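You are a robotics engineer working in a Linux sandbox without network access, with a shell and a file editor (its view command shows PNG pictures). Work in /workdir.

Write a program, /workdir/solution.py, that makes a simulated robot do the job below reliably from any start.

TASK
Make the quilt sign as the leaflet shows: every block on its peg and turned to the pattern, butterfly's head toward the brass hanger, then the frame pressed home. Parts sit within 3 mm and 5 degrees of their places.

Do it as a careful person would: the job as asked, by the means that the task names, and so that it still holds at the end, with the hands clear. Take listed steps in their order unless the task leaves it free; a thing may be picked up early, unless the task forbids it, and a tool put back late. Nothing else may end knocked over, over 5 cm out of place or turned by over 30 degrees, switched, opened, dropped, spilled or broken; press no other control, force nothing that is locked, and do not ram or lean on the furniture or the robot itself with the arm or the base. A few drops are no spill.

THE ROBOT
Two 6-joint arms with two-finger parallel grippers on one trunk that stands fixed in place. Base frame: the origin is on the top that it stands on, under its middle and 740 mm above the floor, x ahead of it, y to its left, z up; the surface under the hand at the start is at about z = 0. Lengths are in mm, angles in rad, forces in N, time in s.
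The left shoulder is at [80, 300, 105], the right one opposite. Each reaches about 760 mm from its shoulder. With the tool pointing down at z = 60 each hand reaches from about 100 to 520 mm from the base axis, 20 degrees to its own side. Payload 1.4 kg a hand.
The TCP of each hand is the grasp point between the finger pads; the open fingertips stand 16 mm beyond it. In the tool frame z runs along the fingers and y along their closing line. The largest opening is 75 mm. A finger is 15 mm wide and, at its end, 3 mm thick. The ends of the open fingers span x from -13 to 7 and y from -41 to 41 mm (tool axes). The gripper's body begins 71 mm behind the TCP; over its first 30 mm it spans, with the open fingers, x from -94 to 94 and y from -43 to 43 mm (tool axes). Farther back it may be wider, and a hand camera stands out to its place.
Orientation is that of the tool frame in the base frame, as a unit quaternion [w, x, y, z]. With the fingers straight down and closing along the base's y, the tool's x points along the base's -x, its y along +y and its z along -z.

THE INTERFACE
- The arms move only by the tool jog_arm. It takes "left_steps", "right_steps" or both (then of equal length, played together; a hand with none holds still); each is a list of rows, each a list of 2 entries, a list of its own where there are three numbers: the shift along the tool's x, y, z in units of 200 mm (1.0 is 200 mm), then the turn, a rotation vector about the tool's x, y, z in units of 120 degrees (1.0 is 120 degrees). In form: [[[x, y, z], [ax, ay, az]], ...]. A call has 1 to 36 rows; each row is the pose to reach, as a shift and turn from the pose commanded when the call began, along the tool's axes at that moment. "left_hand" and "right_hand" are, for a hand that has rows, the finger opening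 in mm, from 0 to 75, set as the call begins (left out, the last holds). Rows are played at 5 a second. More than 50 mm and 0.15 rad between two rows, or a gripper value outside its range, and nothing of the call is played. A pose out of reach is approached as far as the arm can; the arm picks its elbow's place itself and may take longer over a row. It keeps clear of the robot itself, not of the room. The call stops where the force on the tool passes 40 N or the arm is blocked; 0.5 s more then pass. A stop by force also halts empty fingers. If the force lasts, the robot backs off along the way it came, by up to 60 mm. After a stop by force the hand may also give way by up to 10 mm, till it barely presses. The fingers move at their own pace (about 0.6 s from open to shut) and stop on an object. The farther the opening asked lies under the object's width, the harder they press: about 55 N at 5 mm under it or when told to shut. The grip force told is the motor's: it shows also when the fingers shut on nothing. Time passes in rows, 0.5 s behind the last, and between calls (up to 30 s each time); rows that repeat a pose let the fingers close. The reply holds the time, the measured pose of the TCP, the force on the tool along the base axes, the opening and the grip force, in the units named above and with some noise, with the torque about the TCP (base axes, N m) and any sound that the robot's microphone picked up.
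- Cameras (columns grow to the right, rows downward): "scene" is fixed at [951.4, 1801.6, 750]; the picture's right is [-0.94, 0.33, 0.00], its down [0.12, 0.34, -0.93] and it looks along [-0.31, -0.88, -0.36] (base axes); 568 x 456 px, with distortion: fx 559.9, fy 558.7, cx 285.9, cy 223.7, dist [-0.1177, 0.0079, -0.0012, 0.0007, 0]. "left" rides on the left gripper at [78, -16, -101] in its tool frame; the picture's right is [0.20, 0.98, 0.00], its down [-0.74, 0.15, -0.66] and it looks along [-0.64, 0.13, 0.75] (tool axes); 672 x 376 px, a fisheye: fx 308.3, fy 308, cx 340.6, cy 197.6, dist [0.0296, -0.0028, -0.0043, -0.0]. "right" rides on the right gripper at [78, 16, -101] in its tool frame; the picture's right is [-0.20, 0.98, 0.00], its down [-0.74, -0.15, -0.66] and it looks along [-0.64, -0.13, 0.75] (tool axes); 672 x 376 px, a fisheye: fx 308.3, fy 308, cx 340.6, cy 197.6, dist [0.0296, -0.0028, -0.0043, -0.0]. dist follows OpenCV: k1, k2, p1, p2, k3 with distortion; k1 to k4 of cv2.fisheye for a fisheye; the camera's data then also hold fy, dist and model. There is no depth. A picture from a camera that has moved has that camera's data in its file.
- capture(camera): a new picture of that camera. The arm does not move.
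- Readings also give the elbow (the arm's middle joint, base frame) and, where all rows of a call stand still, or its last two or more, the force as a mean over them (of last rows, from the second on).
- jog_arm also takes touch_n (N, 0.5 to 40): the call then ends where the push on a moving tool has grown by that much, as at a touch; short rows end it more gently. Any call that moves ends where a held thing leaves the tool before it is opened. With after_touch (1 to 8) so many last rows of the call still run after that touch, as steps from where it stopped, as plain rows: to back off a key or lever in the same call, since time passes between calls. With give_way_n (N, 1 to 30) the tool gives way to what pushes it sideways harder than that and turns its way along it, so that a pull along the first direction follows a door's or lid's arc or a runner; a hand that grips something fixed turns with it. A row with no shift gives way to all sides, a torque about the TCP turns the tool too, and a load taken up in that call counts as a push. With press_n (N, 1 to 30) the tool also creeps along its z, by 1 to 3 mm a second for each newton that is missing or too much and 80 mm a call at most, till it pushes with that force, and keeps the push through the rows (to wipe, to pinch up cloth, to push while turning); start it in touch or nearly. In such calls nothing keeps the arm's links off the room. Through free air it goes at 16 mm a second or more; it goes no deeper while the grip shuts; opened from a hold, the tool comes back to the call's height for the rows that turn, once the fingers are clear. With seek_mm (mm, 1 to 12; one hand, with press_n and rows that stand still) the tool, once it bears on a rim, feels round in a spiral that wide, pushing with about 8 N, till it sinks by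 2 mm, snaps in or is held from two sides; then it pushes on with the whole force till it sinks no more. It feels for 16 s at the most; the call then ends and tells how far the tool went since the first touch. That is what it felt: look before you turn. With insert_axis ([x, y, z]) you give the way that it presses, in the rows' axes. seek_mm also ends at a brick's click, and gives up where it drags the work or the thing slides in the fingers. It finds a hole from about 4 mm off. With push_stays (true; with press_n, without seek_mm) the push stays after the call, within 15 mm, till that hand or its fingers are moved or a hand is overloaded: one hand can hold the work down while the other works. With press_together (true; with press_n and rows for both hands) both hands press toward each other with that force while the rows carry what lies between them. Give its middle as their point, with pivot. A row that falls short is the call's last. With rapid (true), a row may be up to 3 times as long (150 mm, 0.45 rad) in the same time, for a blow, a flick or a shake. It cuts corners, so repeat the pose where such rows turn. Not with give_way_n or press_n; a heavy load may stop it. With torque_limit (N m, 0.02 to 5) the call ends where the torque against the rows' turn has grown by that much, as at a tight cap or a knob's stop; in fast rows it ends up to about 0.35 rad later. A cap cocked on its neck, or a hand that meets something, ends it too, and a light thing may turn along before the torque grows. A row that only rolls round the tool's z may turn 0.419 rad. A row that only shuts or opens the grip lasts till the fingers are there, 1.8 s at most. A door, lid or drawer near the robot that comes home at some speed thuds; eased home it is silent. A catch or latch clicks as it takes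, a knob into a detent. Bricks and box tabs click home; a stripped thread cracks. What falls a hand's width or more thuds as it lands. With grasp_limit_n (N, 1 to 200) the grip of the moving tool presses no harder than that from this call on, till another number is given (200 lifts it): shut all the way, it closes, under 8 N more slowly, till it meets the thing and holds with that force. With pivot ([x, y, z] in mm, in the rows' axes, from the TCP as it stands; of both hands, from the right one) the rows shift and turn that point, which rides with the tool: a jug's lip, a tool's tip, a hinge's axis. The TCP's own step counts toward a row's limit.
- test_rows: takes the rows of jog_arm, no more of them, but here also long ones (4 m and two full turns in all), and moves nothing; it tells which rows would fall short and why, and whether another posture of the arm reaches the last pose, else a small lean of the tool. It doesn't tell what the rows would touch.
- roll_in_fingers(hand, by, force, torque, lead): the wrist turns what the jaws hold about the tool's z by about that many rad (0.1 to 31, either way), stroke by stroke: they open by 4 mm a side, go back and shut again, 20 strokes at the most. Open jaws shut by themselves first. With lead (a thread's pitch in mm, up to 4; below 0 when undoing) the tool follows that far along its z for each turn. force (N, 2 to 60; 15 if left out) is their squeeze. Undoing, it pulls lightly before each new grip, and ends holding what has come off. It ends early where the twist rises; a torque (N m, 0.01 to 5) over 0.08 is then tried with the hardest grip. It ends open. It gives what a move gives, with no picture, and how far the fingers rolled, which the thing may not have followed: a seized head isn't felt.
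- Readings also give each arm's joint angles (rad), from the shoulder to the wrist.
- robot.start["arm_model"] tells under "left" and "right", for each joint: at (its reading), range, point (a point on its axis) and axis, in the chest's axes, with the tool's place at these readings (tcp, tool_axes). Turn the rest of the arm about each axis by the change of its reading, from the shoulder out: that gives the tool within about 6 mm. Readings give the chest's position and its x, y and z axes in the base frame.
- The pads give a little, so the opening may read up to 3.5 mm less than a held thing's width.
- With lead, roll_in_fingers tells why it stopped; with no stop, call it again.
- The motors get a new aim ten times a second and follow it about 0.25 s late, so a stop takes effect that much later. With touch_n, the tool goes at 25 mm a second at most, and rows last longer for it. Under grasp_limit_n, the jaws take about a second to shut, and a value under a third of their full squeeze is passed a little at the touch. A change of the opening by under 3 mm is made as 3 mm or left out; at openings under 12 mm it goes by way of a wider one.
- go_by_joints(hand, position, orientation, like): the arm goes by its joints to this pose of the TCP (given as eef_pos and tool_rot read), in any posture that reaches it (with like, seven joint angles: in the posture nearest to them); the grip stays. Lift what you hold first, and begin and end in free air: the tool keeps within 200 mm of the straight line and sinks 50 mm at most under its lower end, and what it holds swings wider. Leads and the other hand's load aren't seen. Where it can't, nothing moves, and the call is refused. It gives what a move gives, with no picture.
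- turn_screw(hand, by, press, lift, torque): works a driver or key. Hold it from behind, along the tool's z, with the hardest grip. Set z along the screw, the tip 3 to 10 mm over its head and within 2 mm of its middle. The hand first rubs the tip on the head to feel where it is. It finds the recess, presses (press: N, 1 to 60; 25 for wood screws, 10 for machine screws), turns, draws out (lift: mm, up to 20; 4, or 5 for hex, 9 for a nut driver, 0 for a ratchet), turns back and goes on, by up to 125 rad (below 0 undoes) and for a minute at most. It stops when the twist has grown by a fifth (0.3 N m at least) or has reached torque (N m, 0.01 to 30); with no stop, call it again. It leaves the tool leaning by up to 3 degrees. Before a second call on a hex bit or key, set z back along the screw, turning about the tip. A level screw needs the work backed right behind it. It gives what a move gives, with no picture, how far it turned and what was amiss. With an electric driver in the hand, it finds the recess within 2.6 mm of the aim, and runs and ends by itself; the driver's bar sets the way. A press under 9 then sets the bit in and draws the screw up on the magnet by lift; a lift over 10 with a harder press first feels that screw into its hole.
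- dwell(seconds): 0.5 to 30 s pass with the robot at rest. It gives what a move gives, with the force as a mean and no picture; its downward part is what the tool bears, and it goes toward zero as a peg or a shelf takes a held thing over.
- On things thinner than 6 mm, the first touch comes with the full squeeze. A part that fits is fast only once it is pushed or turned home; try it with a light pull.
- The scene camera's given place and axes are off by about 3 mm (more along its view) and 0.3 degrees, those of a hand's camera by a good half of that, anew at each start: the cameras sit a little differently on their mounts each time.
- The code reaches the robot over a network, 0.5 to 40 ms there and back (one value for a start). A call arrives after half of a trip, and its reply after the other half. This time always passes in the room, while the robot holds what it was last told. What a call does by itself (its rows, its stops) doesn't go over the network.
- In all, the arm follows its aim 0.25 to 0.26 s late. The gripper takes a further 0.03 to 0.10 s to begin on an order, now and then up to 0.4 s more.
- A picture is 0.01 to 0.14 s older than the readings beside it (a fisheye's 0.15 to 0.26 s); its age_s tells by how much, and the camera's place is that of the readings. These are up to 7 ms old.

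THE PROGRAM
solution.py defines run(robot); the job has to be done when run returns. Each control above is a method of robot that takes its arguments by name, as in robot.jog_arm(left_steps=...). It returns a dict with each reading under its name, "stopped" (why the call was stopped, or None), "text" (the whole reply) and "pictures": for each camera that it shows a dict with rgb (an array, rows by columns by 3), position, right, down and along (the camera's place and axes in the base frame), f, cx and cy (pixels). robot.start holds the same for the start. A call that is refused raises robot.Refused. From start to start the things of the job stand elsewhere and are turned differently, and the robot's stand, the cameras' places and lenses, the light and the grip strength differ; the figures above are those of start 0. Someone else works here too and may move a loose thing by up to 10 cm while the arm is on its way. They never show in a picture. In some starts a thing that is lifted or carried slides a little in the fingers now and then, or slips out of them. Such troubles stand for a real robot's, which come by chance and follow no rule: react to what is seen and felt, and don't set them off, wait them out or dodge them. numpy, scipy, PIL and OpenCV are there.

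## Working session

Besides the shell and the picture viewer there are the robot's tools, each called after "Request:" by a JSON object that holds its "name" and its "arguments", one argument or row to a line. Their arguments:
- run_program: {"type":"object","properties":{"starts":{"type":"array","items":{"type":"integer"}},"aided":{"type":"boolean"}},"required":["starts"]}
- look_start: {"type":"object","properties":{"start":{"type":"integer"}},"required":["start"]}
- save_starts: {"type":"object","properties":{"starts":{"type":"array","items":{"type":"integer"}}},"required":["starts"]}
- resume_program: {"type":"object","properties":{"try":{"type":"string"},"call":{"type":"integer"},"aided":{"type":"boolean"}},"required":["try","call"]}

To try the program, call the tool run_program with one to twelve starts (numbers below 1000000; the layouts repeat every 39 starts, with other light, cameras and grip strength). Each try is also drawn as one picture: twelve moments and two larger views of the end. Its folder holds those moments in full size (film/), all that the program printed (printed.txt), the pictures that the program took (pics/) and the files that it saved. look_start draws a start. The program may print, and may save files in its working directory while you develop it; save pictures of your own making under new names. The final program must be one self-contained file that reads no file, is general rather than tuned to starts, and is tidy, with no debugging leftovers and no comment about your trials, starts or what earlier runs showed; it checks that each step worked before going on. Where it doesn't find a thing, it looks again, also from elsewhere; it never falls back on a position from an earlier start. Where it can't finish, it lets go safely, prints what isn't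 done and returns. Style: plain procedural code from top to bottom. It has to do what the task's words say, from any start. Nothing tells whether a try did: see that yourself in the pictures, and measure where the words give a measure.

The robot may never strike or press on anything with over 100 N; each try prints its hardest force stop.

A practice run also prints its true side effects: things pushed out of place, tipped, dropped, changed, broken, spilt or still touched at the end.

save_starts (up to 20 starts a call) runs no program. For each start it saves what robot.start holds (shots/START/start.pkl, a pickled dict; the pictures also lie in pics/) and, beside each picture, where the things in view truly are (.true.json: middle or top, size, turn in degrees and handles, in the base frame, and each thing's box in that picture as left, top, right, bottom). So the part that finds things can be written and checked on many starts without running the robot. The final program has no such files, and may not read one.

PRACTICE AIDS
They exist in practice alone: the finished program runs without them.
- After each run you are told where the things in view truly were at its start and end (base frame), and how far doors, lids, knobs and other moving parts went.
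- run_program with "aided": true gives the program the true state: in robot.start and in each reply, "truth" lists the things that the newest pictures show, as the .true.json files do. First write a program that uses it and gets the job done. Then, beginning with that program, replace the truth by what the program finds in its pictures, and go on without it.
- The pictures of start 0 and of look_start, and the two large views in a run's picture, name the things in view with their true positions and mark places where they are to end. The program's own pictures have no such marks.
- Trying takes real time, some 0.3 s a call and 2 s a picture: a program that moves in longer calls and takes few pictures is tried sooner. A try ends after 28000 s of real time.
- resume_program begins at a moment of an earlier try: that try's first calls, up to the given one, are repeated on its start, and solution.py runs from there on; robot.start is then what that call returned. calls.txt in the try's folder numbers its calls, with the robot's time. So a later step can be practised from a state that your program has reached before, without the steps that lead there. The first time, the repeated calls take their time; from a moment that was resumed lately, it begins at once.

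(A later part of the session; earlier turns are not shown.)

```bash
cd /workdir && ls . src dev runs && wc -l src/*.py && cat build.sh && cat src/a_geom.py src/b_vision.py
```

```text
.:
build.sh
dev
kin.py
mont.py
pics
runs
shots
solution.py
src
start0
tools_lay.py
tools_leaf.py
tools_m.py
v

dev:
base0.py
bf.pkl
cal1.pkl
cal1.py
cal2.py
cam.py
chroma.py
debug.py
e1.py
e2.py
e3.py
fing.py
fing2.py
kin0.py
lay.py
lib.py
logwrap.py
t_arm.py
t_arm2.py
t_arm3.py
t_bb.py
t_bf.py
t_blocks.py
t_col.py
t_f2.py
t_f3.py
t_f4.py
t_plan.py
util.py
x0.py
x1.py

runs:
003_start32
004_start0
005_start0
006_start0
006_start12
006_start13
006_start39
006_start6
007_start0

src:
a_geom.py
b_vision.py
c_arm.py
d_world.py
e_plan.py
f_move.py
g_work.py
z_run.py
  104 src/a_geom.py
  396 src/b_vision.py
  138 src/c_arm.py
  217 src/d_world.py
  142 src/e_plan.py
  111 src/f_move.py
  210 src/g_work.py
   36 src/z_run.py
 1354 total
#!/bin/bash
# usage: build.sh extra files... ; concatenates src and the extras into solution.py
cd /workdir; cat src/*.py "$@" > solution.py; python3 -m py_compile solution.py && rm -rf __pycache__
import cv2
import numpy as np
from scipy import ndimage
from scipy.spatial.transform import Rotation

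DEG = np.pi / 180
QUARTER = np.pi / 2
HANDS = ("left", "right")
SIDE = {"left": 1, "right": -1}

# The parts, in mm. A block's frame lies in the middle of its underside, with the painted corner
# toward (+x, +y) or the butterfly's head toward +y. The board's +y points at the hanger.
BLOCK_HALF, BLOCK_TOP = 24.0, 20.0
BOARD_HALF, RIM_TOP, FIELD_HALF, FIELD_TOP = 92.8, 11.7, 75.0, 17.0
PITCH, PEG_HALF, PEG_TIP_HALF, PEG_SHOULDER, PEG_TOP = 49.0, 8.0, 5.5, 25.1, 28.0
FRAME_HALF, FRAME_INNER, FRAME_TOP = 93.0, 72.2, 35.0
FRAME_WALL = (FRAME_HALF + FRAME_INNER) / 2
SIGN_TOP = FIELD_TOP + BLOCK_TOP

# The leaflet's friendship star, row by row from the hanger: (column, row) -> (kind, quarter turns).
PATTERN = {(-1, 1): ("blue", 1), (0, 1): ("red", 2), (1, 1): ("green", 0),
           (-1, 0): ("red", 3), (0, 0): ("butterfly", 0), (1, 0): ("red", 1),
           (-1, -1): ("green", 2), (0, -1): ("red", 0), (1, -1): ("blue", 3)}

# The left hand in its tool frame; the right one is its mirror image.
TIP = np.array([-2.0, 0.0, 16.0])
CAMERA_AT = np.array([77.7, -16.1, -101.8])
CAMERA_AXES = np.array([[0.2028, 0.9792, 0.0], [-0.7385, 0.1530, -0.6566], [-0.6430, 0.1332, 0.7542]]).T
FINGER_OUTLINES = np.array([
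    [[6.85, -24.18, -63.36], [9.26, -23.59, -56.91], [7.13, -6.93, -14.47], [9.02, -1.93, 12.7],
     [2.85, -0.45, 16.06], [-12.12, 0.3, 7.52], [-60.69, -2.89, -46.92]],
    [[5.62, 22.9, -69.78], [6.69, 21.67, -48.36], [6.42, 7.17, -13.07], [6.27, 2.35, 14.3],
     [4.53, 0.52, 16.11], [-6.46, -0.53, 13.27], [-48.95, 2.07, -33.82]]])


# ---------------------------------------------------------------- rigid motions

def turn(axis, angle):
    """Rotation matrices about x, y or z (0, 1 or 2) for an angle or an array of angles."""
    angle = np.asarray(angle, float)
    i, j = (axis + 1) % 3, (axis + 2) % 3
    R = np.zeros(angle.shape + (3, 3))
    R[..., axis, axis] = 1
    R[..., i, i] = R[..., j, j] = np.cos(angle)
    R[..., j, i] = np.sin(angle)
    R[..., i, j] = -np.sin(angle)
    return R


def pose(R, p):
    R, p = np.asarray(R, float), np.asarray(p, float)
    T = np.zeros(np.broadcast_shapes(R.shape[:-2], p.shape[:-1]) + (4, 4))
    T[..., :3, :3], T[..., :3, 3], T[..., 3, 3] = R, p, 1
    return T


def flat(x, y, z, yaw=0.0):
    return pose(turn(2, yaw), [x, y, z])


def inverse(T):
    return np.linalg.inv(T)


def apply(T, points):
    return np.asarray(points, float) @ T[:3, :3].T + T[:3, 3]


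def from_step(step):
    return pose(Rotation.from_rotvec(step[3:]).as_matrix(), step[:3])


def to_step(T):
    return np.r_[T[:3, 3], Rotation.from_matrix(T[:3, :3]).as_rotvec()]


def yaw_of(T):
    return np.arctan2(T[1, 0] - T[0, 1], T[0, 0] + T[1, 1])


def lean_of(T):
    return np.arccos(np.clip(T[2, 2], -1, 1))


def levelled(T, z=0.0):
    return flat(T[0, 3], T[1, 3], z, yaw_of(T))


def wrap(angle, period=2 * np.pi):
    return (angle + period / 2) % period - period / 2


def apart(A, B):
    return np.hypot(*(A[:2, 3] - B[:2, 3]))


def spread(across, up, lean_deg, yaw_deg):
    """The information matrix of a pose that is known to within these standard deviations."""
    return np.diag(1 / np.array([across, across, up, lean_deg * DEG, lean_deg * DEG, yaw_deg * DEG]) ** 2)


def slot_pose(slot):
    return flat(slot[0] * PITCH, slot[1] * PITCH, FIELD_TOP, PATTERN[slot][1] * QUARTER)


# ---------------------------------------------------------------- pictures

def project(view, points):
    """Pixels of points that are given in the frame of a fisheye camera."""
    k = view["dist"]
    r = np.hypot(points[..., 0], points[..., 1]) + 1e-9
    t = np.arctan2(r, points[..., 2])
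    t2 = np.minimum(t * t, 2.5)
    scale = t * (1 + t2 * (k[0] + t2 * (k[1] + t2 * (k[2] + t2 * k[3])))) / r
    return np.stack([view["cx"] + view["f"] * scale * points[..., 0],
                     view["cy"] + view["fy"] * scale * points[..., 1]], -1)


def rays(view, pixels):
    k = view["dist"]
    x, y = (pixels[..., 0] - view["cx"]) / view["f"], (pixels[..., 1] - view["cy"]) / view["fy"]
    d = np.hypot(x, y) + 1e-9
    t = d
    for _ in range(6):
        t2 = t * t
        t = d / (1 + t2 * (k[0] + t2 * (k[1] + t2 * (k[2] + t2 * k[3]))))
    return np.stack([np.sin(t) * x / d, np.sin(t) * y / d, np.cos(t)], -1)


def sample(image, pixels):
    grid = pixels.reshape(len(pixels), -1, 2).astype(np.float32)
    values = cv2.remap(image, grid[..., 0], grid[..., 1], cv2.INTER_LINEAR)
    return values.reshape(pixels.shape[:-1] + image.shape[2:])


def nominal_mount(hand):
    mirror = np.diag([1, SIDE[hand], 1])
    axes = mirror @ CAMERA_AXES @ np.diag([SIDE[hand], 1, 1])
    return pose(Rotation.from_matrix(axes).as_matrix(), mirror @ CAMERA_AT)


def finger_outlines(hand, gap):
    return (FINGER_OUTLINES + np.array([[[0, -gap / 2, 0]], [[0, gap / 2, 0]]])) * [1, SIDE[hand], 1]


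def table_tint(rgb):
    """Where the green table top lies in this camera's (log R/G, log B/G)."""
    soft = cv2.GaussianBlur(rgb.astype(np.float32), (0, 0), 2) + 8
    u, v = np.log(soft[..., 0] / soft[..., 1]), np.log(soft[..., 2] / soft[..., 1])
    near = (u > -0.18) & (u < 0.07) & (v > -0.38) & (v < -0.12) & (soft[..., 1] > 65)
    return np.array([np.median(u[near]), np.median(v[near])]) if near.any() else np.array([-0.03, -0.24])


def make_view(picture, hand, gap, mount, tint):
    """A hand's picture with its colour layers and the mask of what the gripper leaves in sight."""
    view = {key: picture[key] for key in ("f", "fy", "cx", "cy", "dist")}
    view["image"] = picture["rgb"].astype(np.float32)
    soft = cv2.GaussianBlur(view["image"], (0, 0), 0.9) + 8
    u = np.log(soft[..., 0] / soft[..., 1]) - tint[0]
    v = np.log(soft[..., 2] / soft[..., 1]) - tint[1]
    light = soft.max(2)
    layers = {"red": (u > 0.42) & (v > 0.02 - 0.25 * (u - 0.42)) & (light > 50),
              "green": (u < -0.17) & (v < 0.0) & (light > 30),
              "blue": (v > 0.46) & (light > 30),
              "butterfly": (v < -0.42 - 0.2 * np.maximum(u, 0)) & (light > 50),
              "brass": (v < -0.36 - 0.2 * np.maximum(u, 0)) & (light > 45),
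              "table": (u > -0.12) & (u < 0.07) & (abs(v) < 0.13) & (light > 55),
              "peg": (u > 0.34) & (u < 0.8) & (v < 0.05) & (v > -0.6),
              "frame": (u > 0.25) & (u < 0.7) & (v < 0.2) & (v > -0.4) & (light < 175)}
    view.update({name: layer.astype(np.float32) for name, layer in layers.items()})
    view.update(redness=u.astype(np.float32), blueness=v.astype(np.float32), light=light)
    height, width = light.shape
    clear = np.zeros((height, width), np.uint8)
    cv2.circle(clear, (round(view["cx"]), round(view["cy"])), round(1.07 * view["f"]), 1, -1)
    clear[[0, -1]] = clear[:, [0, -1]] = 0
    body = np.array([[8, -25 - gap / 2, -66], [8, 25 + gap / 2, -66]])
    for outline in list(finger_outlines(hand, gap)) + [body]:
        steps = np.linspace(0, len(outline) - 1, 30)
        dense = np.stack([np.interp(steps, np.arange(len(outline)), c) for c in outline.T], -1)
        pixels = project(view, apply(inverse(mount), dense))
        pixels = np.vstack([[pixels[0, 0], height], pixels, [pixels[-1, 0], height]])
        cv2.fillPoly(clear, [np.round(pixels).astype(np.int32)], 0)
    view["clear"] = cv2.erode(clear, np.ones((7, 7), np.uint8)).astype(np.float32)
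    return view


# ---------------------------------------------------------------- fitting edge models to a picture

# What the inner side of an edge looks like against the outer one, as weights of log R, G and B.
ANY, LIGHTER, DARKER = (0, 0, 0), (1, 1, 1), (-1, -1, -1)
CONTRAST = {"red": (1, -1, 0), "green": (-1, 1, 0), "blue": (-1, 0, 1), "butterfly": LIGHTER}


def edge(a, b, count, contrast, weight=1.0, margin=0.1):
    """Points along an edge as rows: place, direction, contrast, weight. Its inner side lies to the left."""
    a, b = np.array(a, float), np.array(b, float)
    places = a + np.linspace(margin, 1 - margin, count)[:, None] * (b - a)
    rest = np.r_[(b - a) / np.linalg.norm(b - a), contrast, weight]
    return np.hstack([places, np.tile(rest, (count, 1))])


def moved_edges(T, edges):
    return np.hstack([apply(T, edges[:, :3]), edges[:, 3:6] @ T[:3, :3].T, edges[:, 6:]])


def box(T, half, top):
    return T @ flat(0, 0, top / 2), np.array([half, half, top / 2]) if np.isscalar(half) else np.r_[half, top / 2]


def unhidden(edges, eye, boxes):
    """The edge points that none of the boxes covers from this eye point."""
    keep = np.ones(len(edges), bool)
    for T, half in boxes:
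        start = apply(inverse(T), eye)
        way = apply(inverse(T), edges[:, :3]) - start + 1e-9
        low, high = (-half - 1.2 - start) / way, (half + 1.2 - start) / way
        enter, leave = np.minimum(low, high).max(1), np.maximum(low, high).min(1)
        keep &= ~((enter < leave) & (enter < 1) & (leave > 0))
    return edges[keep]


def block_edges(kind, eye):
    h, top = BLOCK_HALF, BLOCK_TOP
    parts = []
    if kind != "butterfly":
        parts.append(edge([-h, h, top], [h, -h, top], 14, DARKER))
    facing = [(eye @ turn(2, k * QUARTER))[0] - h for k in range(4)]
    for k in range(4):
        contrast = CONTRAST[kind] if k < 2 else LIGHTER
        side = [edge([h, -h, top], [h, h, top], 10, contrast)]
        if facing[k] > 0.25 * eye[2]:
            side.append(edge([h, -h, 0], [h, h, 0], 8, ANY, 0.3))
            if facing[(k + 1) % 4] < 0:
                side.append(edge([h, h, 0], [h, h, top], 3, ANY, 0.3, 0.25))
            if facing[k - 1] < 0:
                side.append(edge([h, -h, top], [h, -h, 0], 3, ANY, 0.3, 0.25))
        parts.append(moved_edges(flat(0, 0, 0, k * QUARTER), np.vstack(side)))
    return np.vstack(parts)


def peg_edges(eye):
    corners = np.array([[x * half, y * half, z] for x in (-1, 1) for y in (-1, 1) for half, z in
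                        ((PEG_HALF, FIELD_TOP), (PEG_HALF, PEG_SHOULDER), (PEG_TIP_HALF, PEG_TOP))])
    seen = (corners - eye)[:, :2] / (eye[2] - corners[:, 2:])
    hull = cv2.convexHull(seen.astype(np.float32), returnPoints=False)[:, 0]
    pairs = [(corners[i], corners[j]) for i, j in zip(hull, np.roll(hull, -1))]
    return np.vstack([edge(a, b, 3, DARKER, margin=0.25) for a, b in pairs if np.linalg.norm(a - b) > 9])


def board_edges(placed, eye):
    """The board's rim, its bare pegs and the blocks on it; placed maps slots to their blocks' poses."""
    rim = edge([BOARD_HALF, -55, RIM_TOP], [BOARD_HALF, 55, RIM_TOP], 20, LIGHTER, 0.7, 0.0)
    parts = [moved_edges(flat(0, 0, 0, k * QUARTER), rim) for k in range(4)]
    for slot in PATTERN:
        if slot not in placed:
            T = flat(slot[0] * PITCH, slot[1] * PITCH, 0)
            parts.append(moved_edges(T, peg_edges(eye - T[:3, 3])))
    boxes = {slot: box(T, BLOCK_HALF, BLOCK_TOP) for slot, T in placed.items()}
    parts = [unhidden(np.vstack(parts), eye, boxes.values())]
    for slot, T in placed.items():
        own = moved_edges(T, block_edges(PATTERN[slot][0], apply(inverse(T), eye)))
        own[:, 9] *= 0.3
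        parts.append(unhidden(own, eye, [b for other, b in boxes.items() if other != slot]))
    return np.vstack(parts)


def frame_edges(eye):
    a, b, top = FRAME_HALF, FRAME_INNER, FRAME_TOP
    parts = []
    for k in range(4):
        along = (eye @ turn(2, k * QUARTER))[0]
        side = [edge([a, -a, top], [a, a, top], 24, LIGHTER if along > a + 10 else (1, -1, 0), margin=0.04),
                edge([b, b, top], [b, -b, top], 20, LIGHTER if along < b - 10 else (1, -1, 0), margin=0.05)]
        if along > a + 0.15 * eye[2]:
            side.append(edge([a, -a, 0], [a, a, 0], 16, DARKER, 0.4))
        parts.append(moved_edges(flat(0, 0, 0, k * QUARTER), np.vstack(side)))
    return np.vstack(parts)


def find_edges(view, edges, reach_mm, mask=True):
    """For edge points in the camera's frame: which are in sight, which were found, and where."""
    pixels = project(view, edges[:, :3])
    along = project(view, edges[:, :3] + 0.01 * edges[:, 3:6]) - pixels
    along /= np.linalg.norm(along, axis=1)[:, None] + 1e-12
    inward = np.c_[along[:, 1], -along[:, 0]]
    reach = np.clip(reach_mm * view["f"] / np.linalg.norm(edges[:, :3], axis=1), 1.5, 16)[:, None]
    offsets = np.arange(-np.ceil(reach.max()) - 3, np.ceil(reach.max()) + 3.1, 0.5)
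    lines = pixels[:, None] + offsets[:, None] * inward[:, None]
    colours = sum(sample(view["image"], lines + k * along[:, None]) for k in (-1, 0, 1)) / 3
    slope = 2 * np.linalg.norm(ndimage.gaussian_filter1d(colours, 1.4, axis=1, order=1), axis=2)
    logs = np.log(colours + 8)
    agrees = np.einsum("nsc,nc->ns", np.roll(logs, -3, 1) - np.roll(logs, 3, 1), edges[:, 6:9]) >= 0
    clear = sample(view["clear"], lines) > 0.5 if mask else np.ones(slope.shape, bool)
    peak = (slope > np.roll(slope, 1, 1)) & (slope >= np.roll(slope, -1, 1)) & (slope > 7)
    score = np.sqrt(slope) * np.exp(-0.5 * (offsets / reach) ** 2) * (peak & agrees & clear & (abs(offsets) <= reach))
    rows, best = np.arange(len(edges)), score.argmax(1).clip(1, len(offsets) - 2)
    before, at, after = slope[rows, best - 1], slope[rows, best], slope[rows, best + 1]
    shift = offsets[best] + 0.25 * np.clip((before - after) / (before - 2 * at + after - 1e-9), -2, 2)
    return clear[:, len(offsets) // 2], score[rows, best] > 0, pixels + shift[:, None] * inward, inward


def fit_model(view, model, guess, prior, reaches, boxes=(), mask=True):
    """Refines a thing's pose in the camera's frame. model(eye) gives its edges, boxes may hide some.
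    Gives the pose, what the picture tells of it, and the share and number of edge points that fit."""
    T, info, share, count = guess, np.zeros((6, 6)), 0.0, 0
    for reach in reaches:
        edges = model(inverse(T)[:3, 3])
        edges = unhidden(edges, inverse(T)[:3, 3], [(inverse(T) @ B, half) for B, half in boxes])
        if len(edges) < 6:
            return {"pose": guess, "info": info * 0, "share": 0.0, "count": 0}
        in_sight, found, pixels, inward = find_edges(view, moved_edges(T, edges), reach, mask)
        points = edges[:, :3]
        scale = np.maximum(0.5, 0.3 * reach * view["f"] / np.linalg.norm(apply(T, points), axis=1))
        nudges = [from_step(step) for step in np.eye(6) * 1e-4]
        for _ in range(4):
            errors = np.array([((project(view, apply(T @ N, points)) - pixels) * inward).sum(1)
                               for N in [np.eye(4)] + nudges])
            J = (errors[1:] - errors[0]).T / 1e-4
            weights = edges[:, 9] * found * in_sight / (1 + (errors[0] / scale) ** 2) / 0.4 ** 2
            info = J.T @ (weights[:, None] * J)
            pull = J.T @ (weights * errors[0]) + prior @ to_step(inverse(guess) @ T)
            T = T @ from_step(-np.linalg.solve(info + prior, pull))
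        fits = found & in_sight & (abs(errors[0]) < 0.9)
        share, count = edges[fits, 9].sum() / max(edges[in_sight, 9].sum(), 1e-9), int(fits.sum())
    return {"pose": T, "info": info, "share": share, "count": count}


def measure_mount(view, hand, gap):
    """The camera's true place on the hand, from where it sees the open fingers."""
    parts = []
    for outline, sense in zip(finger_outlines(hand, gap), (-SIDE[hand], SIDE[hand])):
        for k, count in ((1, 12), (2, 8), (4, 3), (5, 14)):
            parts.append(edge(*outline[k:k + 2][::sense], count, DARKER))
        parts.append(edge(*outline[3:5][::sense], 2, DARKER, margin=0.4))
    fit = fit_model(view, lambda eye: np.vstack(parts), inverse(nominal_mount(hand)), spread(3, 3, 0.05, 0.05),
                    (4, 2, 1, 0.6), mask=False)
    return inverse(fit["pose"]), fit["share"]


# ---------------------------------------------------------------- finding things in top views

def top_view(view, camera, layers, centre, half, cell, z):
    """The named layers as seen from above on the plane at z, and where that plane is in sight."""
    steps = np.arange(-half, half + cell / 2, cell)
    x, y = np.meshgrid(centre[0] + steps, centre[1] + steps)
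    points = apply(inverse(camera), np.stack([x, y, np.full(x.shape, z)], -1))
    pixels = project(view, points)
    return np.stack([sample(view[name], pixels) for name in layers], -1), sample(view["clear"], pixels)


def upright_view(view, camera, layer, centre, half, cell, low, high):
    """A top view of what shows the layer's colour both at the low and at the high level."""
    levels = [top_view(view, camera, [layer], centre, half, cell, z) for z in (low, high)]
    return np.minimum(*[shown[..., 0] * clear for shown, clear in levels])


def best_match(image, shape, size, centre, cell, yaws):
    """The score and pose with which the weights shape(x, y) fit a top view best."""
    steps = np.arange(-(size // cell), size // cell + 1) * cell
    x, y = np.meshgrid(steps, steps)
    best = (-np.inf, None)
    for yaw in yaws:
        c, s = np.cos(yaw), np.sin(yaw)
        weights = shape(c * x + s * y, c * y - s * x).astype(np.float32)
        scores = cv2.matchTemplate(image.astype(np.float32), weights / abs(weights).sum(), cv2.TM_CCORR)
        row, column = np.unravel_index(scores.argmax(), scores.shape)
        if scores[row, column] > best[0]:
            shift = (np.array([column, row]) - (len(scores) - 1) / 2) * cell
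            best = (scores[row, column], flat(centre[0] + shift[0], centre[1] + shift[1], 0, yaw))
    return best


def triangle_shape(x, y):
    depth = np.minimum(BLOCK_HALF - np.maximum(x, y), (x + y) / np.sqrt(2))
    return np.where(depth > 0, 1.0, -1.0 * ((depth > -7) & (np.hypot(x, y) < 40)))


def wings(x, y):
    upper = np.hypot((0.74 * (abs(x) - 12) + 0.67 * (y - 8)) / 11.5, (0.74 * (y - 8) - 0.67 * (abs(x) - 12)) / 6.5)
    return (upper < 1) | (np.hypot((abs(x) - 9) / 6.3, (y + 10) / 7.3) < 1) | ((abs(x) < 2) & (abs(y + 1) < 10))


def butterfly_shape(x, y):
    square = np.maximum(abs(x), abs(y))
    return np.where(square < BLOCK_HALF, 1.0 - 2.0 * wings(x, y), -0.3 * (square < BLOCK_HALF + 6))


def on_top(view, T, layer, keep):
    """Samples of a layer on the part keep(x, y) of a block's top, as far as it is in sight."""
    x, y = (a.ravel() for a in np.meshgrid(*[np.arange(-21, 22, 2.0)] * 2))
    pixels = project(view, apply(T, np.c_[x, y, np.full(len(x), BLOCK_TOP)][keep(x, y)]))
    return sample(view[layer], pixels)[sample(view["clear"], pixels) > 0.5]


def face_score(view, T, kind):
    """From -1 to 1: how well the top of a block at this pose shows the kind's pattern, turned that way."""
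    if kind == "butterfly":
        painted = on_top(view, T, kind, lambda x, y: ~wings(x, y) & (wings(x, -y) | wings(y, x) | wings(y, -x)))
        plain = on_top(view, T, kind, lambda x, y: wings(x, y) & ~(wings(x, -y) & wings(y, x) & wings(y, -x)))
    else:
        painted = on_top(view, T, kind, lambda x, y: x + y > 5)
        plain = on_top(view, T, kind, lambda x, y: x + y < -5)
    return painted.mean() - plain.mean() if min(len(painted), len(plain)) > 20 else 0.0


def table_around(view, T, half):
    """The share of bare table in a ring around a thing."""
    angles = np.arange(0, 2 * np.pi, 0.1)
    ring = np.c_[np.cos(angles), np.sin(angles), 0 * angles]
    ring *= (half + 7) / abs(ring).max(1)[:, None]
    ring = unhidden(ring, inverse(T)[:3, 3], [box(np.eye(4), half, BLOCK_TOP)])
    pixels = project(view, apply(T, ring))
    values = sample(view["table"], pixels)[sample(view["clear"], pixels) > 0.5]
    return values.mean() if len(values) > 5 else 0.0


def fit_thing(view, kind, guess, prior, reaches=(4, 2.5, 1.2, 0.7), boxes=()):
    """A fit of a block or of the frame, which also tells whether it is to be trusted."""
    if kind == "frame":
        fit = fit_model(view, frame_edges, guess, prior, reaches, boxes)
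        fit["good"] = fit["share"] > 0.78 and fit["count"] >= 40
    else:
        fit = fit_model(view, lambda eye: block_edges(kind, eye), guess, prior, reaches, boxes)
        fit["face"] = face_score(view, fit["pose"], kind)
        fit["good"] = fit["share"] > 0.7 and fit["count"] >= 26 and fit["face"] > (0.25 if kind == "butterfly" else 0.6)
    fit.update(kind=kind, range=np.linalg.norm(fit["pose"][:3, 3]))
    return fit


def find_blocks(view, camera, prior, base_z=0.0):
    """The blocks that lie face up at about this height, each as a fit with its pose in the camera's frame."""
    found = []
    for kind in ("butterfly", "red", "green", "blue"):
        mask = (view[kind] * view["clear"] * view["light"] > 60).astype(np.uint8)
        if kind == "butterfly":
            mask = cv2.morphologyEx(mask, cv2.MORPH_CLOSE, np.ones((5, 5), np.uint8))
        _, _, stats, middles = cv2.connectedComponentsWithStats(mask)
        for area, middle in zip(stats[1:, 4], middles[1:]):
            ray = camera[:3, :3] @ rays(view, middle)
            if area < 30 or ray[2] > -0.3:
                continue
            distance = (base_z + BLOCK_TOP - camera[2, 3]) / ray[2]
            centre = camera[:3, 3] + distance * ray
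            size = area * (distance / view["f"]) ** 2 / -ray[2]
            if not 350 < size < (6000 if kind == "butterfly" else 2600) or distance > 750:
                continue
            layer, clear = top_view(view, camera, [kind], centre, 70, 2, base_z + BLOCK_TOP)
            shape = butterfly_shape if kind == "butterfly" else triangle_shape
            score, T = best_match((2 * layer[..., 0] - 1) * clear, shape, 42, centre, 2, np.arange(0, 360, 5) * DEG)
            if score < 0.35:
                continue
            fit = fit_thing(view, kind, inverse(camera) @ flat(0, 0, base_z) @ T, prior)
            if fit["good"] and all(np.linalg.norm((fit["pose"] - other["pose"])[:3, 3]) > 35 for other in found):
                found.append(fit)
    return found


def peg_shape(x, y):
    on_peg = np.maximum(abs(wrap(x, PITCH)), abs(wrap(y, PITCH))) < PEG_HALF + 1
    square = np.maximum(abs(x), abs(y))
    return np.where(on_peg & (square < FIELD_HALF), 1.0, -0.13 * (square < BOARD_HALF))


def hanger_scores(view, T):
    """For each quarter turn of a board, how much brass shows where its hanger would then be."""
    x, y = (a.ravel() for a in np.meshgrid(np.arange(-14, 15, 2.0), BOARD_HALF + np.arange(6, 34, 2.0)))
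    places = [apply(T @ flat(0, 0, 0, k * QUARTER), np.c_[x, y, np.full(len(x), 3.0)]) for k in range(4)]
    return np.array([(sample(view["brass"], project(view, p)) * sample(view["clear"], project(view, p))).mean()
                     for p in places])


def find_board(view, camera, prior):
    """The bare board as a fit, in any of its four turns, or None."""
    centre = camera[:2, 3] + 200 * camera[:2, 2]
    image = upright_view(view, camera, "peg", centre, 480, 4, FIELD_TOP + 3, PEG_SHOULDER)
    score, T = best_match(image, peg_shape, 132, centre, 4, np.arange(0, 90, 4) * DEG)
    if score < 0.1:
        return None
    fit = fit_model(view, lambda eye: board_edges({}, eye), inverse(camera) @ T, prior, (8, 6, 4, 2.5, 1.2, 0.7))
    fit.update(kind="board", match=score, range=np.linalg.norm(fit["pose"][:3, 3]))
    return fit if fit["share"] > 0.6 and fit["count"] >= 80 else None


def frame_shape(x, y):
    square = np.maximum(abs(x), abs(y))
    ring = (square < FRAME_HALF + 2) & (square > FRAME_INNER - 2)
    return np.where(ring, 1.0, -0.4 * ((square < FRAME_INNER - 8) | (abs(square - FRAME_HALF - 14) < 6)))


def find_frame(view, camera):
    """The frame on the table as a fit, in any of its four turns, or None."""
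    centre = camera[:2, 3] + 250 * camera[:2, 2]
    image = upright_view(view, camera, "frame", centre, 520, 4, 2, FRAME_TOP - 2)
    score, T = best_match(image, frame_shape, 176, centre, 4, np.arange(0, 90, 4) * DEG)
    if score < 0.12:
        return None
    fits = [fit_thing(view, "frame", inverse(camera) @ T @ flat(x, y, 0), spread(30, 0.5, 0.2, 10), (10, 7, 4, 2.5, 1.2))
            for x, y in ((0, 0), (14, 0), (-14, 0), (0, 14), (0, -14))]
    fit = max(fits, key=lambda f: f["share"])
    return fit if fit["good"] and fit["count"] >= 70 else None
```

```bash
cd /workdir && cat src/c_arm.py src/d_world.py
```

```text
# ---------------------------------------------------------------- the arms

DOWN = np.diag([-1.0, 1.0, -1.0])
JOINT_LOW = np.array([-2.58, -1.53, 0.04, -1.535, 0.04, -2.058])
JOINT_HIGH = np.array([3.01, 2.05, 3.05, 1.535, 3.10, 2.058])
HOME_JOINTS = np.array([0.0, 0.44, 1.31, 1.41, QUARTER, 0.0])
JOINT_LAG = np.array([8, 14, 13, 13, 13, 11]) / 1000
DITHER = np.outer([1, 1, -0.8, -0.8, 0.6, 0.6, -0.45, -0.45, 0.3, 0.3, -0.15, -0.15, 0, 0],
                  [0.015, 0.02, -0.02, 0.025, 0.025, 0.025])

# The calibration: for each arm six joint offsets, a shift and a lean of its foot; then the board's x, y, yaw.
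ARM_TERMS = {"left": slice(0, 11), "right": slice(11, 22)}
BOARD_TERMS = slice(22, 25)
ARM_DOUBT = np.r_[np.array([0.7, 0.5, 0.7, 2.5, 2.5, 2.5]) * DEG, 1.5, 1.5, 1.5, 0.3 * DEG, 0.7 * DEG]


def foot(hand):
    return np.array([60.0, 300.0 * SIDE[hand], 104.9])


def forward(hand, q):
    """The tool's pose for the six joint angles."""
    s, q = SIDE[hand], np.moveaxis(np.asarray(q, float), -1, 0)
    return (pose(turn(2, -s * q[0]), foot(hand)) @ pose(turn(1, q[1]), [20, 0, 0])
            @ pose(turn(1, q[2] - QUARTER), [0, 0, 264]) @ pose(turn(1, q[3] - QUARTER), [245, 0, 60])
            @ pose(turn(0, s * (q[4] - QUARTER)) @ turn(2, s * q[5]) @ DOWN, [0, 0, -74]) @ flat(44, 0, 166.25))


def backward(hand, T):
    """The six joint angles for a pose of the tool, NaN where it is out of reach."""
    s, R = SIDE[hand], T[..., :3, :3]
    x, y, z = np.moveaxis(T[..., :3, 3] - R @ [44, 0, 166.25] - foot(hand), -1, 0)
    azimuth = np.arctan2(y, x)
    M = turn(2, -azimuth) @ R @ DOWN
    pitch = np.arctan2(M[..., 0, 2], M[..., 2, 2])
    out, up = np.hypot(x, y) - 20 + 74 * np.sin(pitch), z + 74 * np.cos(pitch)
    span, upper, lower = np.hypot(out, up), 264.0, np.hypot(245, 60)
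    with np.errstate(invalid="ignore"):
        shoulder = np.arctan2(out, up) - np.arccos((upper ** 2 + span ** 2 - lower ** 2) / (2 * upper * span))
        elbow = np.pi - np.arccos((upper ** 2 + lower ** 2 - span ** 2) / (2 * upper * lower)) + np.arctan2(60, 245)
    return np.stack([-s * azimuth, shoulder, elbow, pitch + np.pi - shoulder - elbow,
                     QUARTER - s * np.arcsin(M[..., 1, 2]), s * np.arctan2(M[..., 1, 0], M[..., 1, 1])], -1)


def joint_margin(q):
    """How far, in rad, the nearest joint is from its stop or the elbow from being stretched."""
    margins = np.minimum(q - JOINT_LOW, JOINT_HIGH - q).min(-1)
    return np.nan_to_num(np.minimum(margins, (q[..., 2] - 0.45) / 2), nan=-1.0)


def foot_error(hand, terms):
    home = (forward(hand, HOME_JOINTS) - forward(hand, HOME_JOINTS + terms[:6]))[:3, 3]
    return flat(*foot(hand)) @ from_step(np.r_[terms[6:9] + home, terms[9:11], 0]) @ flat(*-foot(hand))


def true_tool(hand, q, calibration):
    terms = calibration[ARM_TERMS[hand]]
    return foot_error(hand, terms) @ forward(hand, q + terms[:6])


def joints_for(job, hand, T):
    terms = job["calibration"][ARM_TERMS[hand]]
    return backward(hand, inverse(foot_error(hand, terms)) @ T) - terms[:6]


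def joints_now(job, hand):
    return np.delete(job["reading"][hand + "_joint angles"], 2)


def tool_now(job, hand):
    return true_tool(hand, joints_now(job, hand), job["calibration"])


def gap_now(job, hand):
    return float(job["reading"][hand + "_finger_gap"])


def tool_pose(x, y, z, heading, tilt=0.0):
    """The tool with its fingertips at this place, its front toward the heading, tipped forward by tilt."""
    return pose(turn(2, heading) @ turn(1, -np.asarray(tilt)) @ DOWN, np.stack(np.broadcast_arrays(x, y, z), -1)) @ flat(*-TIP)


def board_pose(calibration):
    x, y, yaw = calibration[BOARD_TERMS]
    return flat(x, y, 0, yaw)


def calibrate(job, hand, q, fit):
    """Kalman update of the calibration from a fit of the board or of a thing that lies flat on the table."""
    def mismatch(calibration):
        seen = true_tool(hand, q, calibration) @ job["mount"][hand] @ fit["pose"]
        return to_step(inverse(board_pose(calibration) if fit["kind"] == "board" else levelled(seen)) @ seen)[told]

    if fit["kind"] == "board":
        told, slack = np.arange(6), spread(0.7, 0.5, 0.12, 0.12)
    else:
        told, slack = np.arange(2, 5), spread(1, 0.5 + 2e-5 * fit["range"] ** 2, 1.0, 1.0)
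    noise = (4 * inverse(fit["info"] + 1e-6 * np.eye(6)) + inverse(slack))[np.ix_(told, told)]
    before, doubt = job["calibration"], job["doubt"]
    estimate = before
    for _ in range(2):
        error = mismatch(estimate)
        H = np.array([mismatch(estimate + 1e-5 * nudge) - error for nudge in np.eye(len(before))]).T / 1e-5
        error, total = error + H @ (before - estimate), H @ doubt @ H.T + noise
        gain = doubt @ H.T @ inverse(total)
        estimate = before - gain @ error
    if error @ inverse(total) @ error < 12 * len(told):
        job["calibration"], job["doubt"] = estimate, doubt - gain @ total @ gain.T
        return True
    return False


def follow(job, hand, joints, gap=None, **options):
    """Plays rows of joint angles. Gives the reason where the call was stopped."""
    joints = np.clip(joints, JOINT_LOW, JOINT_HIGH)
    for first in range(0, len(joints), 36):
        part = joints[first:first + 36]
        steps = [to_step(T) for T in inverse(forward(hand, job["command"][hand])) @ forward(hand, part)]
        options[hand + "_steps"] = [[(s[:3] / 200).tolist(), (s[3:] / (120 * DEG)).tolist()] for s in steps]
        if gap is not None:
            options[hand + "_hand"] = float(gap)
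        job["reading"] = job["robot"].jog_arm(**options)
        job["command"][hand] = joints_now(job, hand) if job["reading"]["stopped"] else part[-1]
        if job["reading"]["stopped"]:
            return job["reading"]["stopped"]
    return None


def in_rows(hand, joints, mm, rad):
    """Rows along a way of joint angles, at most so far apart."""
    joints = np.asarray(joints)
    fine = np.vstack([np.linspace(a, b, 20, endpoint=False) for a, b in zip(joints, joints[1:])] + [joints[-1:]])
    T = forward(hand, fine)
    turns = Rotation.from_matrix(T[:-1, :3, :3].transpose(0, 2, 1) @ T[1:, :3, :3]).magnitude()
    length = np.r_[0, np.cumsum(np.maximum(np.linalg.norm(np.diff(T[:, :3, 3], axis=0), axis=1) / mm, turns / rad) + 1e-9)]
    marks = np.linspace(0, length[-1], int(np.ceil(length[-1])) + 1)[1:]
    return np.stack([np.interp(marks, length, angles) for angles in fine.T], -1)

# ---------------------------------------------------------------- what is known of the table

CELL, MAP_CORNER, MAP_SHAPE = 5.0, np.array([-300.0, -900.0]), (260, 360)
MAP_PLACES = MAP_CORNER + CELL * np.moveaxis(np.indices(MAP_SHAPE), 0, -1)
LEVELS, LOW_THINGS, UNSEEN = (0, 20, 45, 65, 85, 110, 140, 180, 230), 45, 300


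def thing_boxes(kind, T):
    if kind != "frame":
        return [box(T, BLOCK_HALF, BLOCK_TOP)]
    half = [(FRAME_HALF - FRAME_INNER) / 2, FRAME_HALF]
    return [box(T @ flat(0, 0, 0, k * QUARTER) @ flat(FRAME_WALL, 0, 0), half, FRAME_TOP) for k in range(4)]


def sign_boxes(job):
    """The board with its cleats and hanger, its pegs, and the parts that are on it."""
    B = board_pose(job["calibration"])
    boxes = [box(B, BOARD_HALF + 18, RIM_TOP + 2), box(B @ flat(0, BOARD_HALF + 18, 0), 18, 5),
             box(B, PITCH + PEG_HALF, PEG_TOP)]
    return boxes + [box(B @ T, BLOCK_HALF, BLOCK_TOP) for T in job["placed"].values()] if job["board_found"] else []


def corners(T, half, margin):
    """Points all over the edges of a box that is widened by the margin."""
    signs = np.array([[x, y, z] for x in (-1, 0, 1) for y in (-1, 0, 1) for z in (-1, 1)])
    return apply(T, signs * (half + [margin, margin, 0]))


def fill_hull(image, points, value):
    cv2.fillConvexPoly(image, cv2.convexHull(np.round(points).astype(np.int32)), float(value))


def held_pose(job):
    """Where the held thing is in its hand's camera frame."""
    return inverse(job["held"]["grip"] @ job["mount"][job["held"]["hand"]])


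def camera_of(job, view):
    return true_tool(view["hand"], view["joints"], job["calibration"]) @ job["mount"][view["hand"]]


def take_view(job, hand):
    """Takes a picture, finds the board and the loose blocks in it, and calibrates the arm by them."""
    picture = job["robot"].capture(camera=hand)["pictures"][hand]
    view = make_view(picture, hand, gap_now(job, hand), job["mount"][hand], job["tint"][hand])
    view.update(hand=hand, joints=joints_now(job, hand), board=None, hiding=[])
    terms = ARM_TERMS[hand]
    job["doubt"][terms, terms] += np.diag(0.04 * ARM_DOUBT) ** 2
    if job["held"]:
        measure_grip(job, view)
        view["hiding"] = thing_boxes(job["held"]["kind"], held_pose(job))
    if not job["board_found"]:
        locate_board(job, view)
    if job["board_found"]:
        guess = inverse(camera_of(job, view)) @ board_pose(job["calibration"])
        fit = fit_model(view, lambda eye: board_edges(job["placed"], eye), guess, spread(5, 4, 1.5, 2),
                        (6, 4, 2.5, 1.2, 0.7), view["hiding"])
        if fit["share"] < 0.7 and not job["placed"]:
            fit = same_turn(find_board(view, camera_of(job, view), spread(20, 15, 4, 10)), guess) or fit
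        fit["kind"] = "board"
        if fit["share"] > 0.7 and fit["count"] >= 45 and calibrate(job, hand, view["joints"], fit):
            view["board"] = fit["pose"]
        note("  board", hand, round(fit["share"], 2), fit["count"], view["board"] is not None, mmdeg(inverse(guess) @ fit["pose"]))  #D
    view["fits"] = []
    for fit in find_blocks(view, camera_of(job, view), spread(10, 8, 3, 10)):
        in_hand = job["held"] and np.linalg.norm((fit["pose"] - held_pose(job))[:3, 3]) < 30
        if not in_hand and table_around(view, fit["pose"], BLOCK_HALF) > 0.3 and calibrate(job, hand, view["joints"], fit):
            view["fits"].append(fit)
    return view


def same_turn(fit, guess):
    """The fit of a square thing, renamed by quarter turns so that it is turned like the guess."""
    if fit:
        k = round(yaw_of(inverse(fit["pose"]) @ guess) / QUARTER)
        R = np.kron(np.eye(2), turn(2, k * QUARTER))
        fit.update(pose=fit["pose"] @ flat(0, 0, 0, k * QUARTER), info=R.T @ fit["info"] @ R)
    return fit


def locate_board(job, view):
    fit = find_board(view, camera_of(job, view), spread(20, 15, 4, 10))
    scores = hanger_scores(view, fit["pose"]) if fit else np.zeros(4)
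    if scores.max() > 0.12 and np.sort(scores)[-2] < scores.max() / 3:
        B = camera_of(job, view) @ fit["pose"] @ flat(0, 0, 0, scores.argmax() * QUARTER)
        job["calibration"][BOARD_TERMS], job["board_found"] = [B[0, 3], B[1, 3], yaw_of(B)], True


def measure_grip(job, view):
    """Finds how the held thing sits in the fingers now."""
    held = job["held"]
    guess = held_pose(job)
    fit = fit_thing(view, held["kind"], guess, spread(3, 3, 4, 4))
    if not fit["good"] or fit["share"] < 0.85:
        tips = inverse(job["mount"][held["hand"]]) @ flat(*TIP)
        slides = [pose(turn(1, angle * DEG), [x, 0, z]) for angle in (0, -12, 12, -25, 25)
                  for x, z in ((0, 0), (0, 6), (-7, 0), (7, 0))]
        fits = [fit_thing(view, held["kind"], tips @ slide @ inverse(tips) @ guess, spread(5, 5, 8, 8), (6, 4, 2.5, 1.2, 0.7))
                for slide in slides]
        fit = max([fit] + fits, key=lambda f: f["good"] + f["share"] + f["count"] / 200)
    held["seen"] = fit["good"]
    note("  grip", round(fit["share"], 2), fit["count"], fit.get("face"), fit["good"], mmdeg(inverse(guess) @ fit["pose"]))  #D
    if fit["good"]:
        held["grip"] = inverse(job["mount"][held["hand"]] @ fit["pose"])


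def bare_table_at(view, T, kind):
    """Whether the picture plainly shows the table where this thing was thought to be."""
    points = np.vstack([corners(B, 0.5 * half, 0) for B, half in thing_boxes(kind, T)])
    points = unhidden(points, np.zeros(3), view["hiding"])
    pixels = project(view, points) if len(points) else np.full((1, 2), -1.0)
    table = sample(view["table"], pixels)[sample(view["clear"], pixels) > 0.5]
    return len(table) >= 9 and table.mean() > 0.6 and np.linalg.norm(T[:3, 3]) < 480


def note_things(job, view):
    """Brings the list of loose things and the height map up to date. Marks the things that this view shows."""
    camera = camera_of(job, view)
    fits = list(view["fits"])
    if not job["frame_on"] and not (job["held"] and job["held"]["kind"] == "frame"):
        fits += filter(None, [find_frame(view, camera)])
    for thing in job["loose"]:
        thing["seen"] = False
    for fit in fits:
        near = 35 + 0.05 * fit["range"] if fit["kind"] != "frame" else np.inf
        matches = [t for t in job["loose"] if t["kind"] == fit["kind"] and apart(t["pose"], camera @ fit["pose"]) < near]
        thing = min(matches, key=lambda t: apart(t["pose"], camera @ fit["pose"]), default=None)
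        if thing is None:
            thing = {"kind": fit["kind"], "range": np.inf, "moves": 0}
            job["loose"].append(thing)
        elif fit["kind"] == "frame":
            same_turn(fit, inverse(camera) @ thing["pose"])
        record(thing, camera, fit)
    for thing in [t for t in job["loose"] if not t["seen"]]:
        guess = inverse(camera) @ thing["pose"]
        if np.linalg.norm(guess[:3, 3]) < 330:
            fit = fit_thing(view, thing["kind"], guess, spread(8, 1, 0.5, 4), (8, 5, 2.5, 1.2, 0.7), view["hiding"])
            if fit["good"]:
                record(thing, camera, fit)
        if not thing["seen"] and bare_table_at(view, guess, thing["kind"]):
            forget(job, thing)
    carve(job, view, camera)


def record(thing, camera, fit):
    T = camera @ fit["pose"]
    if fit["range"] < max(thing["range"], 260) or apart(T, thing["pose"]) > 12 + 0.04 * fit["range"]:
        thing.update(pose=levelled(T), range=fit["range"])
    thing.update(seen=True, measured=T)


def forget(job, thing):
    job["loose"] = [t for t in job["loose"] if t is not thing]


def carve(job, view, camera):
    """Lowers the height map wherever the view looks past a place onto the table or a known low thing."""
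    table = view["table"].copy()
    low = table.copy()
    boxes = sign_boxes(job) if view["board"] is not None else []
    boxes += [b for t in job["loose"] if t["seen"] for b in thing_boxes(t["kind"], t["pose"])]
    for T, half in boxes:
        fill_hull(low, project(view, corners(inverse(camera) @ T, half, 10)), 1)
    clear = view["clear"].copy()
    for T, half in view["hiding"]:
        fill_hull(clear, project(view, corners(T, half, 3)), 0)
    table, low = (cv2.erode((cv2.blur(mask, (3, 3)) > 0.5) * clear, np.ones((5, 5), np.uint8)) for mask in (table, low))
    near = np.linalg.norm(MAP_PLACES - camera[:2, 3], axis=-1) < 700
    for level in LEVELS:
        cells = near & (job["heights"] > level)
        if cells.any() and level < camera[2, 3] - 30:
            points = np.c_[MAP_PLACES[cells], np.full(cells.sum(), level)]
            u, v = np.round(project(view, apply(inverse(camera), points))).astype(int).T
            mask = low if level >= LOW_THINGS else table
            passed = mask[v.clip(0, mask.shape[0] - 1), u.clip(0, mask.shape[1] - 1)] > 0.5
            job["heights"][cells] = np.where(passed, level, job["heights"][cells])


def look(job, hand):
    view = take_view(job, hand)
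    note_things(job, view)
    return view


def draw_boxes(boxes, margin):
    heights = np.zeros(MAP_SHAPE, np.float32)
    for T, half in sorted(boxes, key=lambda b: b[0][2, 3] + b[1][2]):
        points = corners(T, half, margin)
        fill_hull(heights, ((points[:, :2] - MAP_CORNER) / CELL)[:, ::-1], points[:, 2].max())
    return heights


def loose_boxes(job, without=None):
    return [b for t in job["loose"] if t is not without for b in thing_boxes(t["kind"], t["pose"])]


def ground(job):
    """The height of all that the hands must keep clear of."""
    tall = np.where(job["heights"] > LOW_THINGS, job["heights"], 0).astype(np.float32)
    tall = cv2.dilate(cv2.morphologyEx(tall, cv2.MORPH_OPEN, np.ones((3, 3), np.uint8)), np.ones((5, 5), np.uint8))
    return np.maximum(tall, draw_boxes(sign_boxes(job) + loose_boxes(job), 2))


def free_room(job, thing):
    """For each cell of the map, how far bare table reaches all round it once the thing is out of the way."""
    bare = job["heights"] == 0
    if "pose" in thing:
        bare |= draw_boxes(thing_boxes(thing["kind"], thing["pose"]), 25) > 0
    bare = cv2.morphologyEx(bare.astype(np.uint8), cv2.MORPH_CLOSE, np.ones((3, 3), np.uint8))
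    bare[draw_boxes(sign_boxes(job) + loose_boxes(job, thing), 2) > 0] = 0
    return CELL * cv2.distanceTransform(bare, cv2.DIST_L2, 5)


def at_places(heights, places):
    i, j = np.moveaxis(np.round((places[..., :2] - MAP_CORNER) / CELL).astype(int), -1, 0)
    return heights[i.clip(0, MAP_SHAPE[0] - 1), j.clip(0, MAP_SHAPE[1] - 1)]
```

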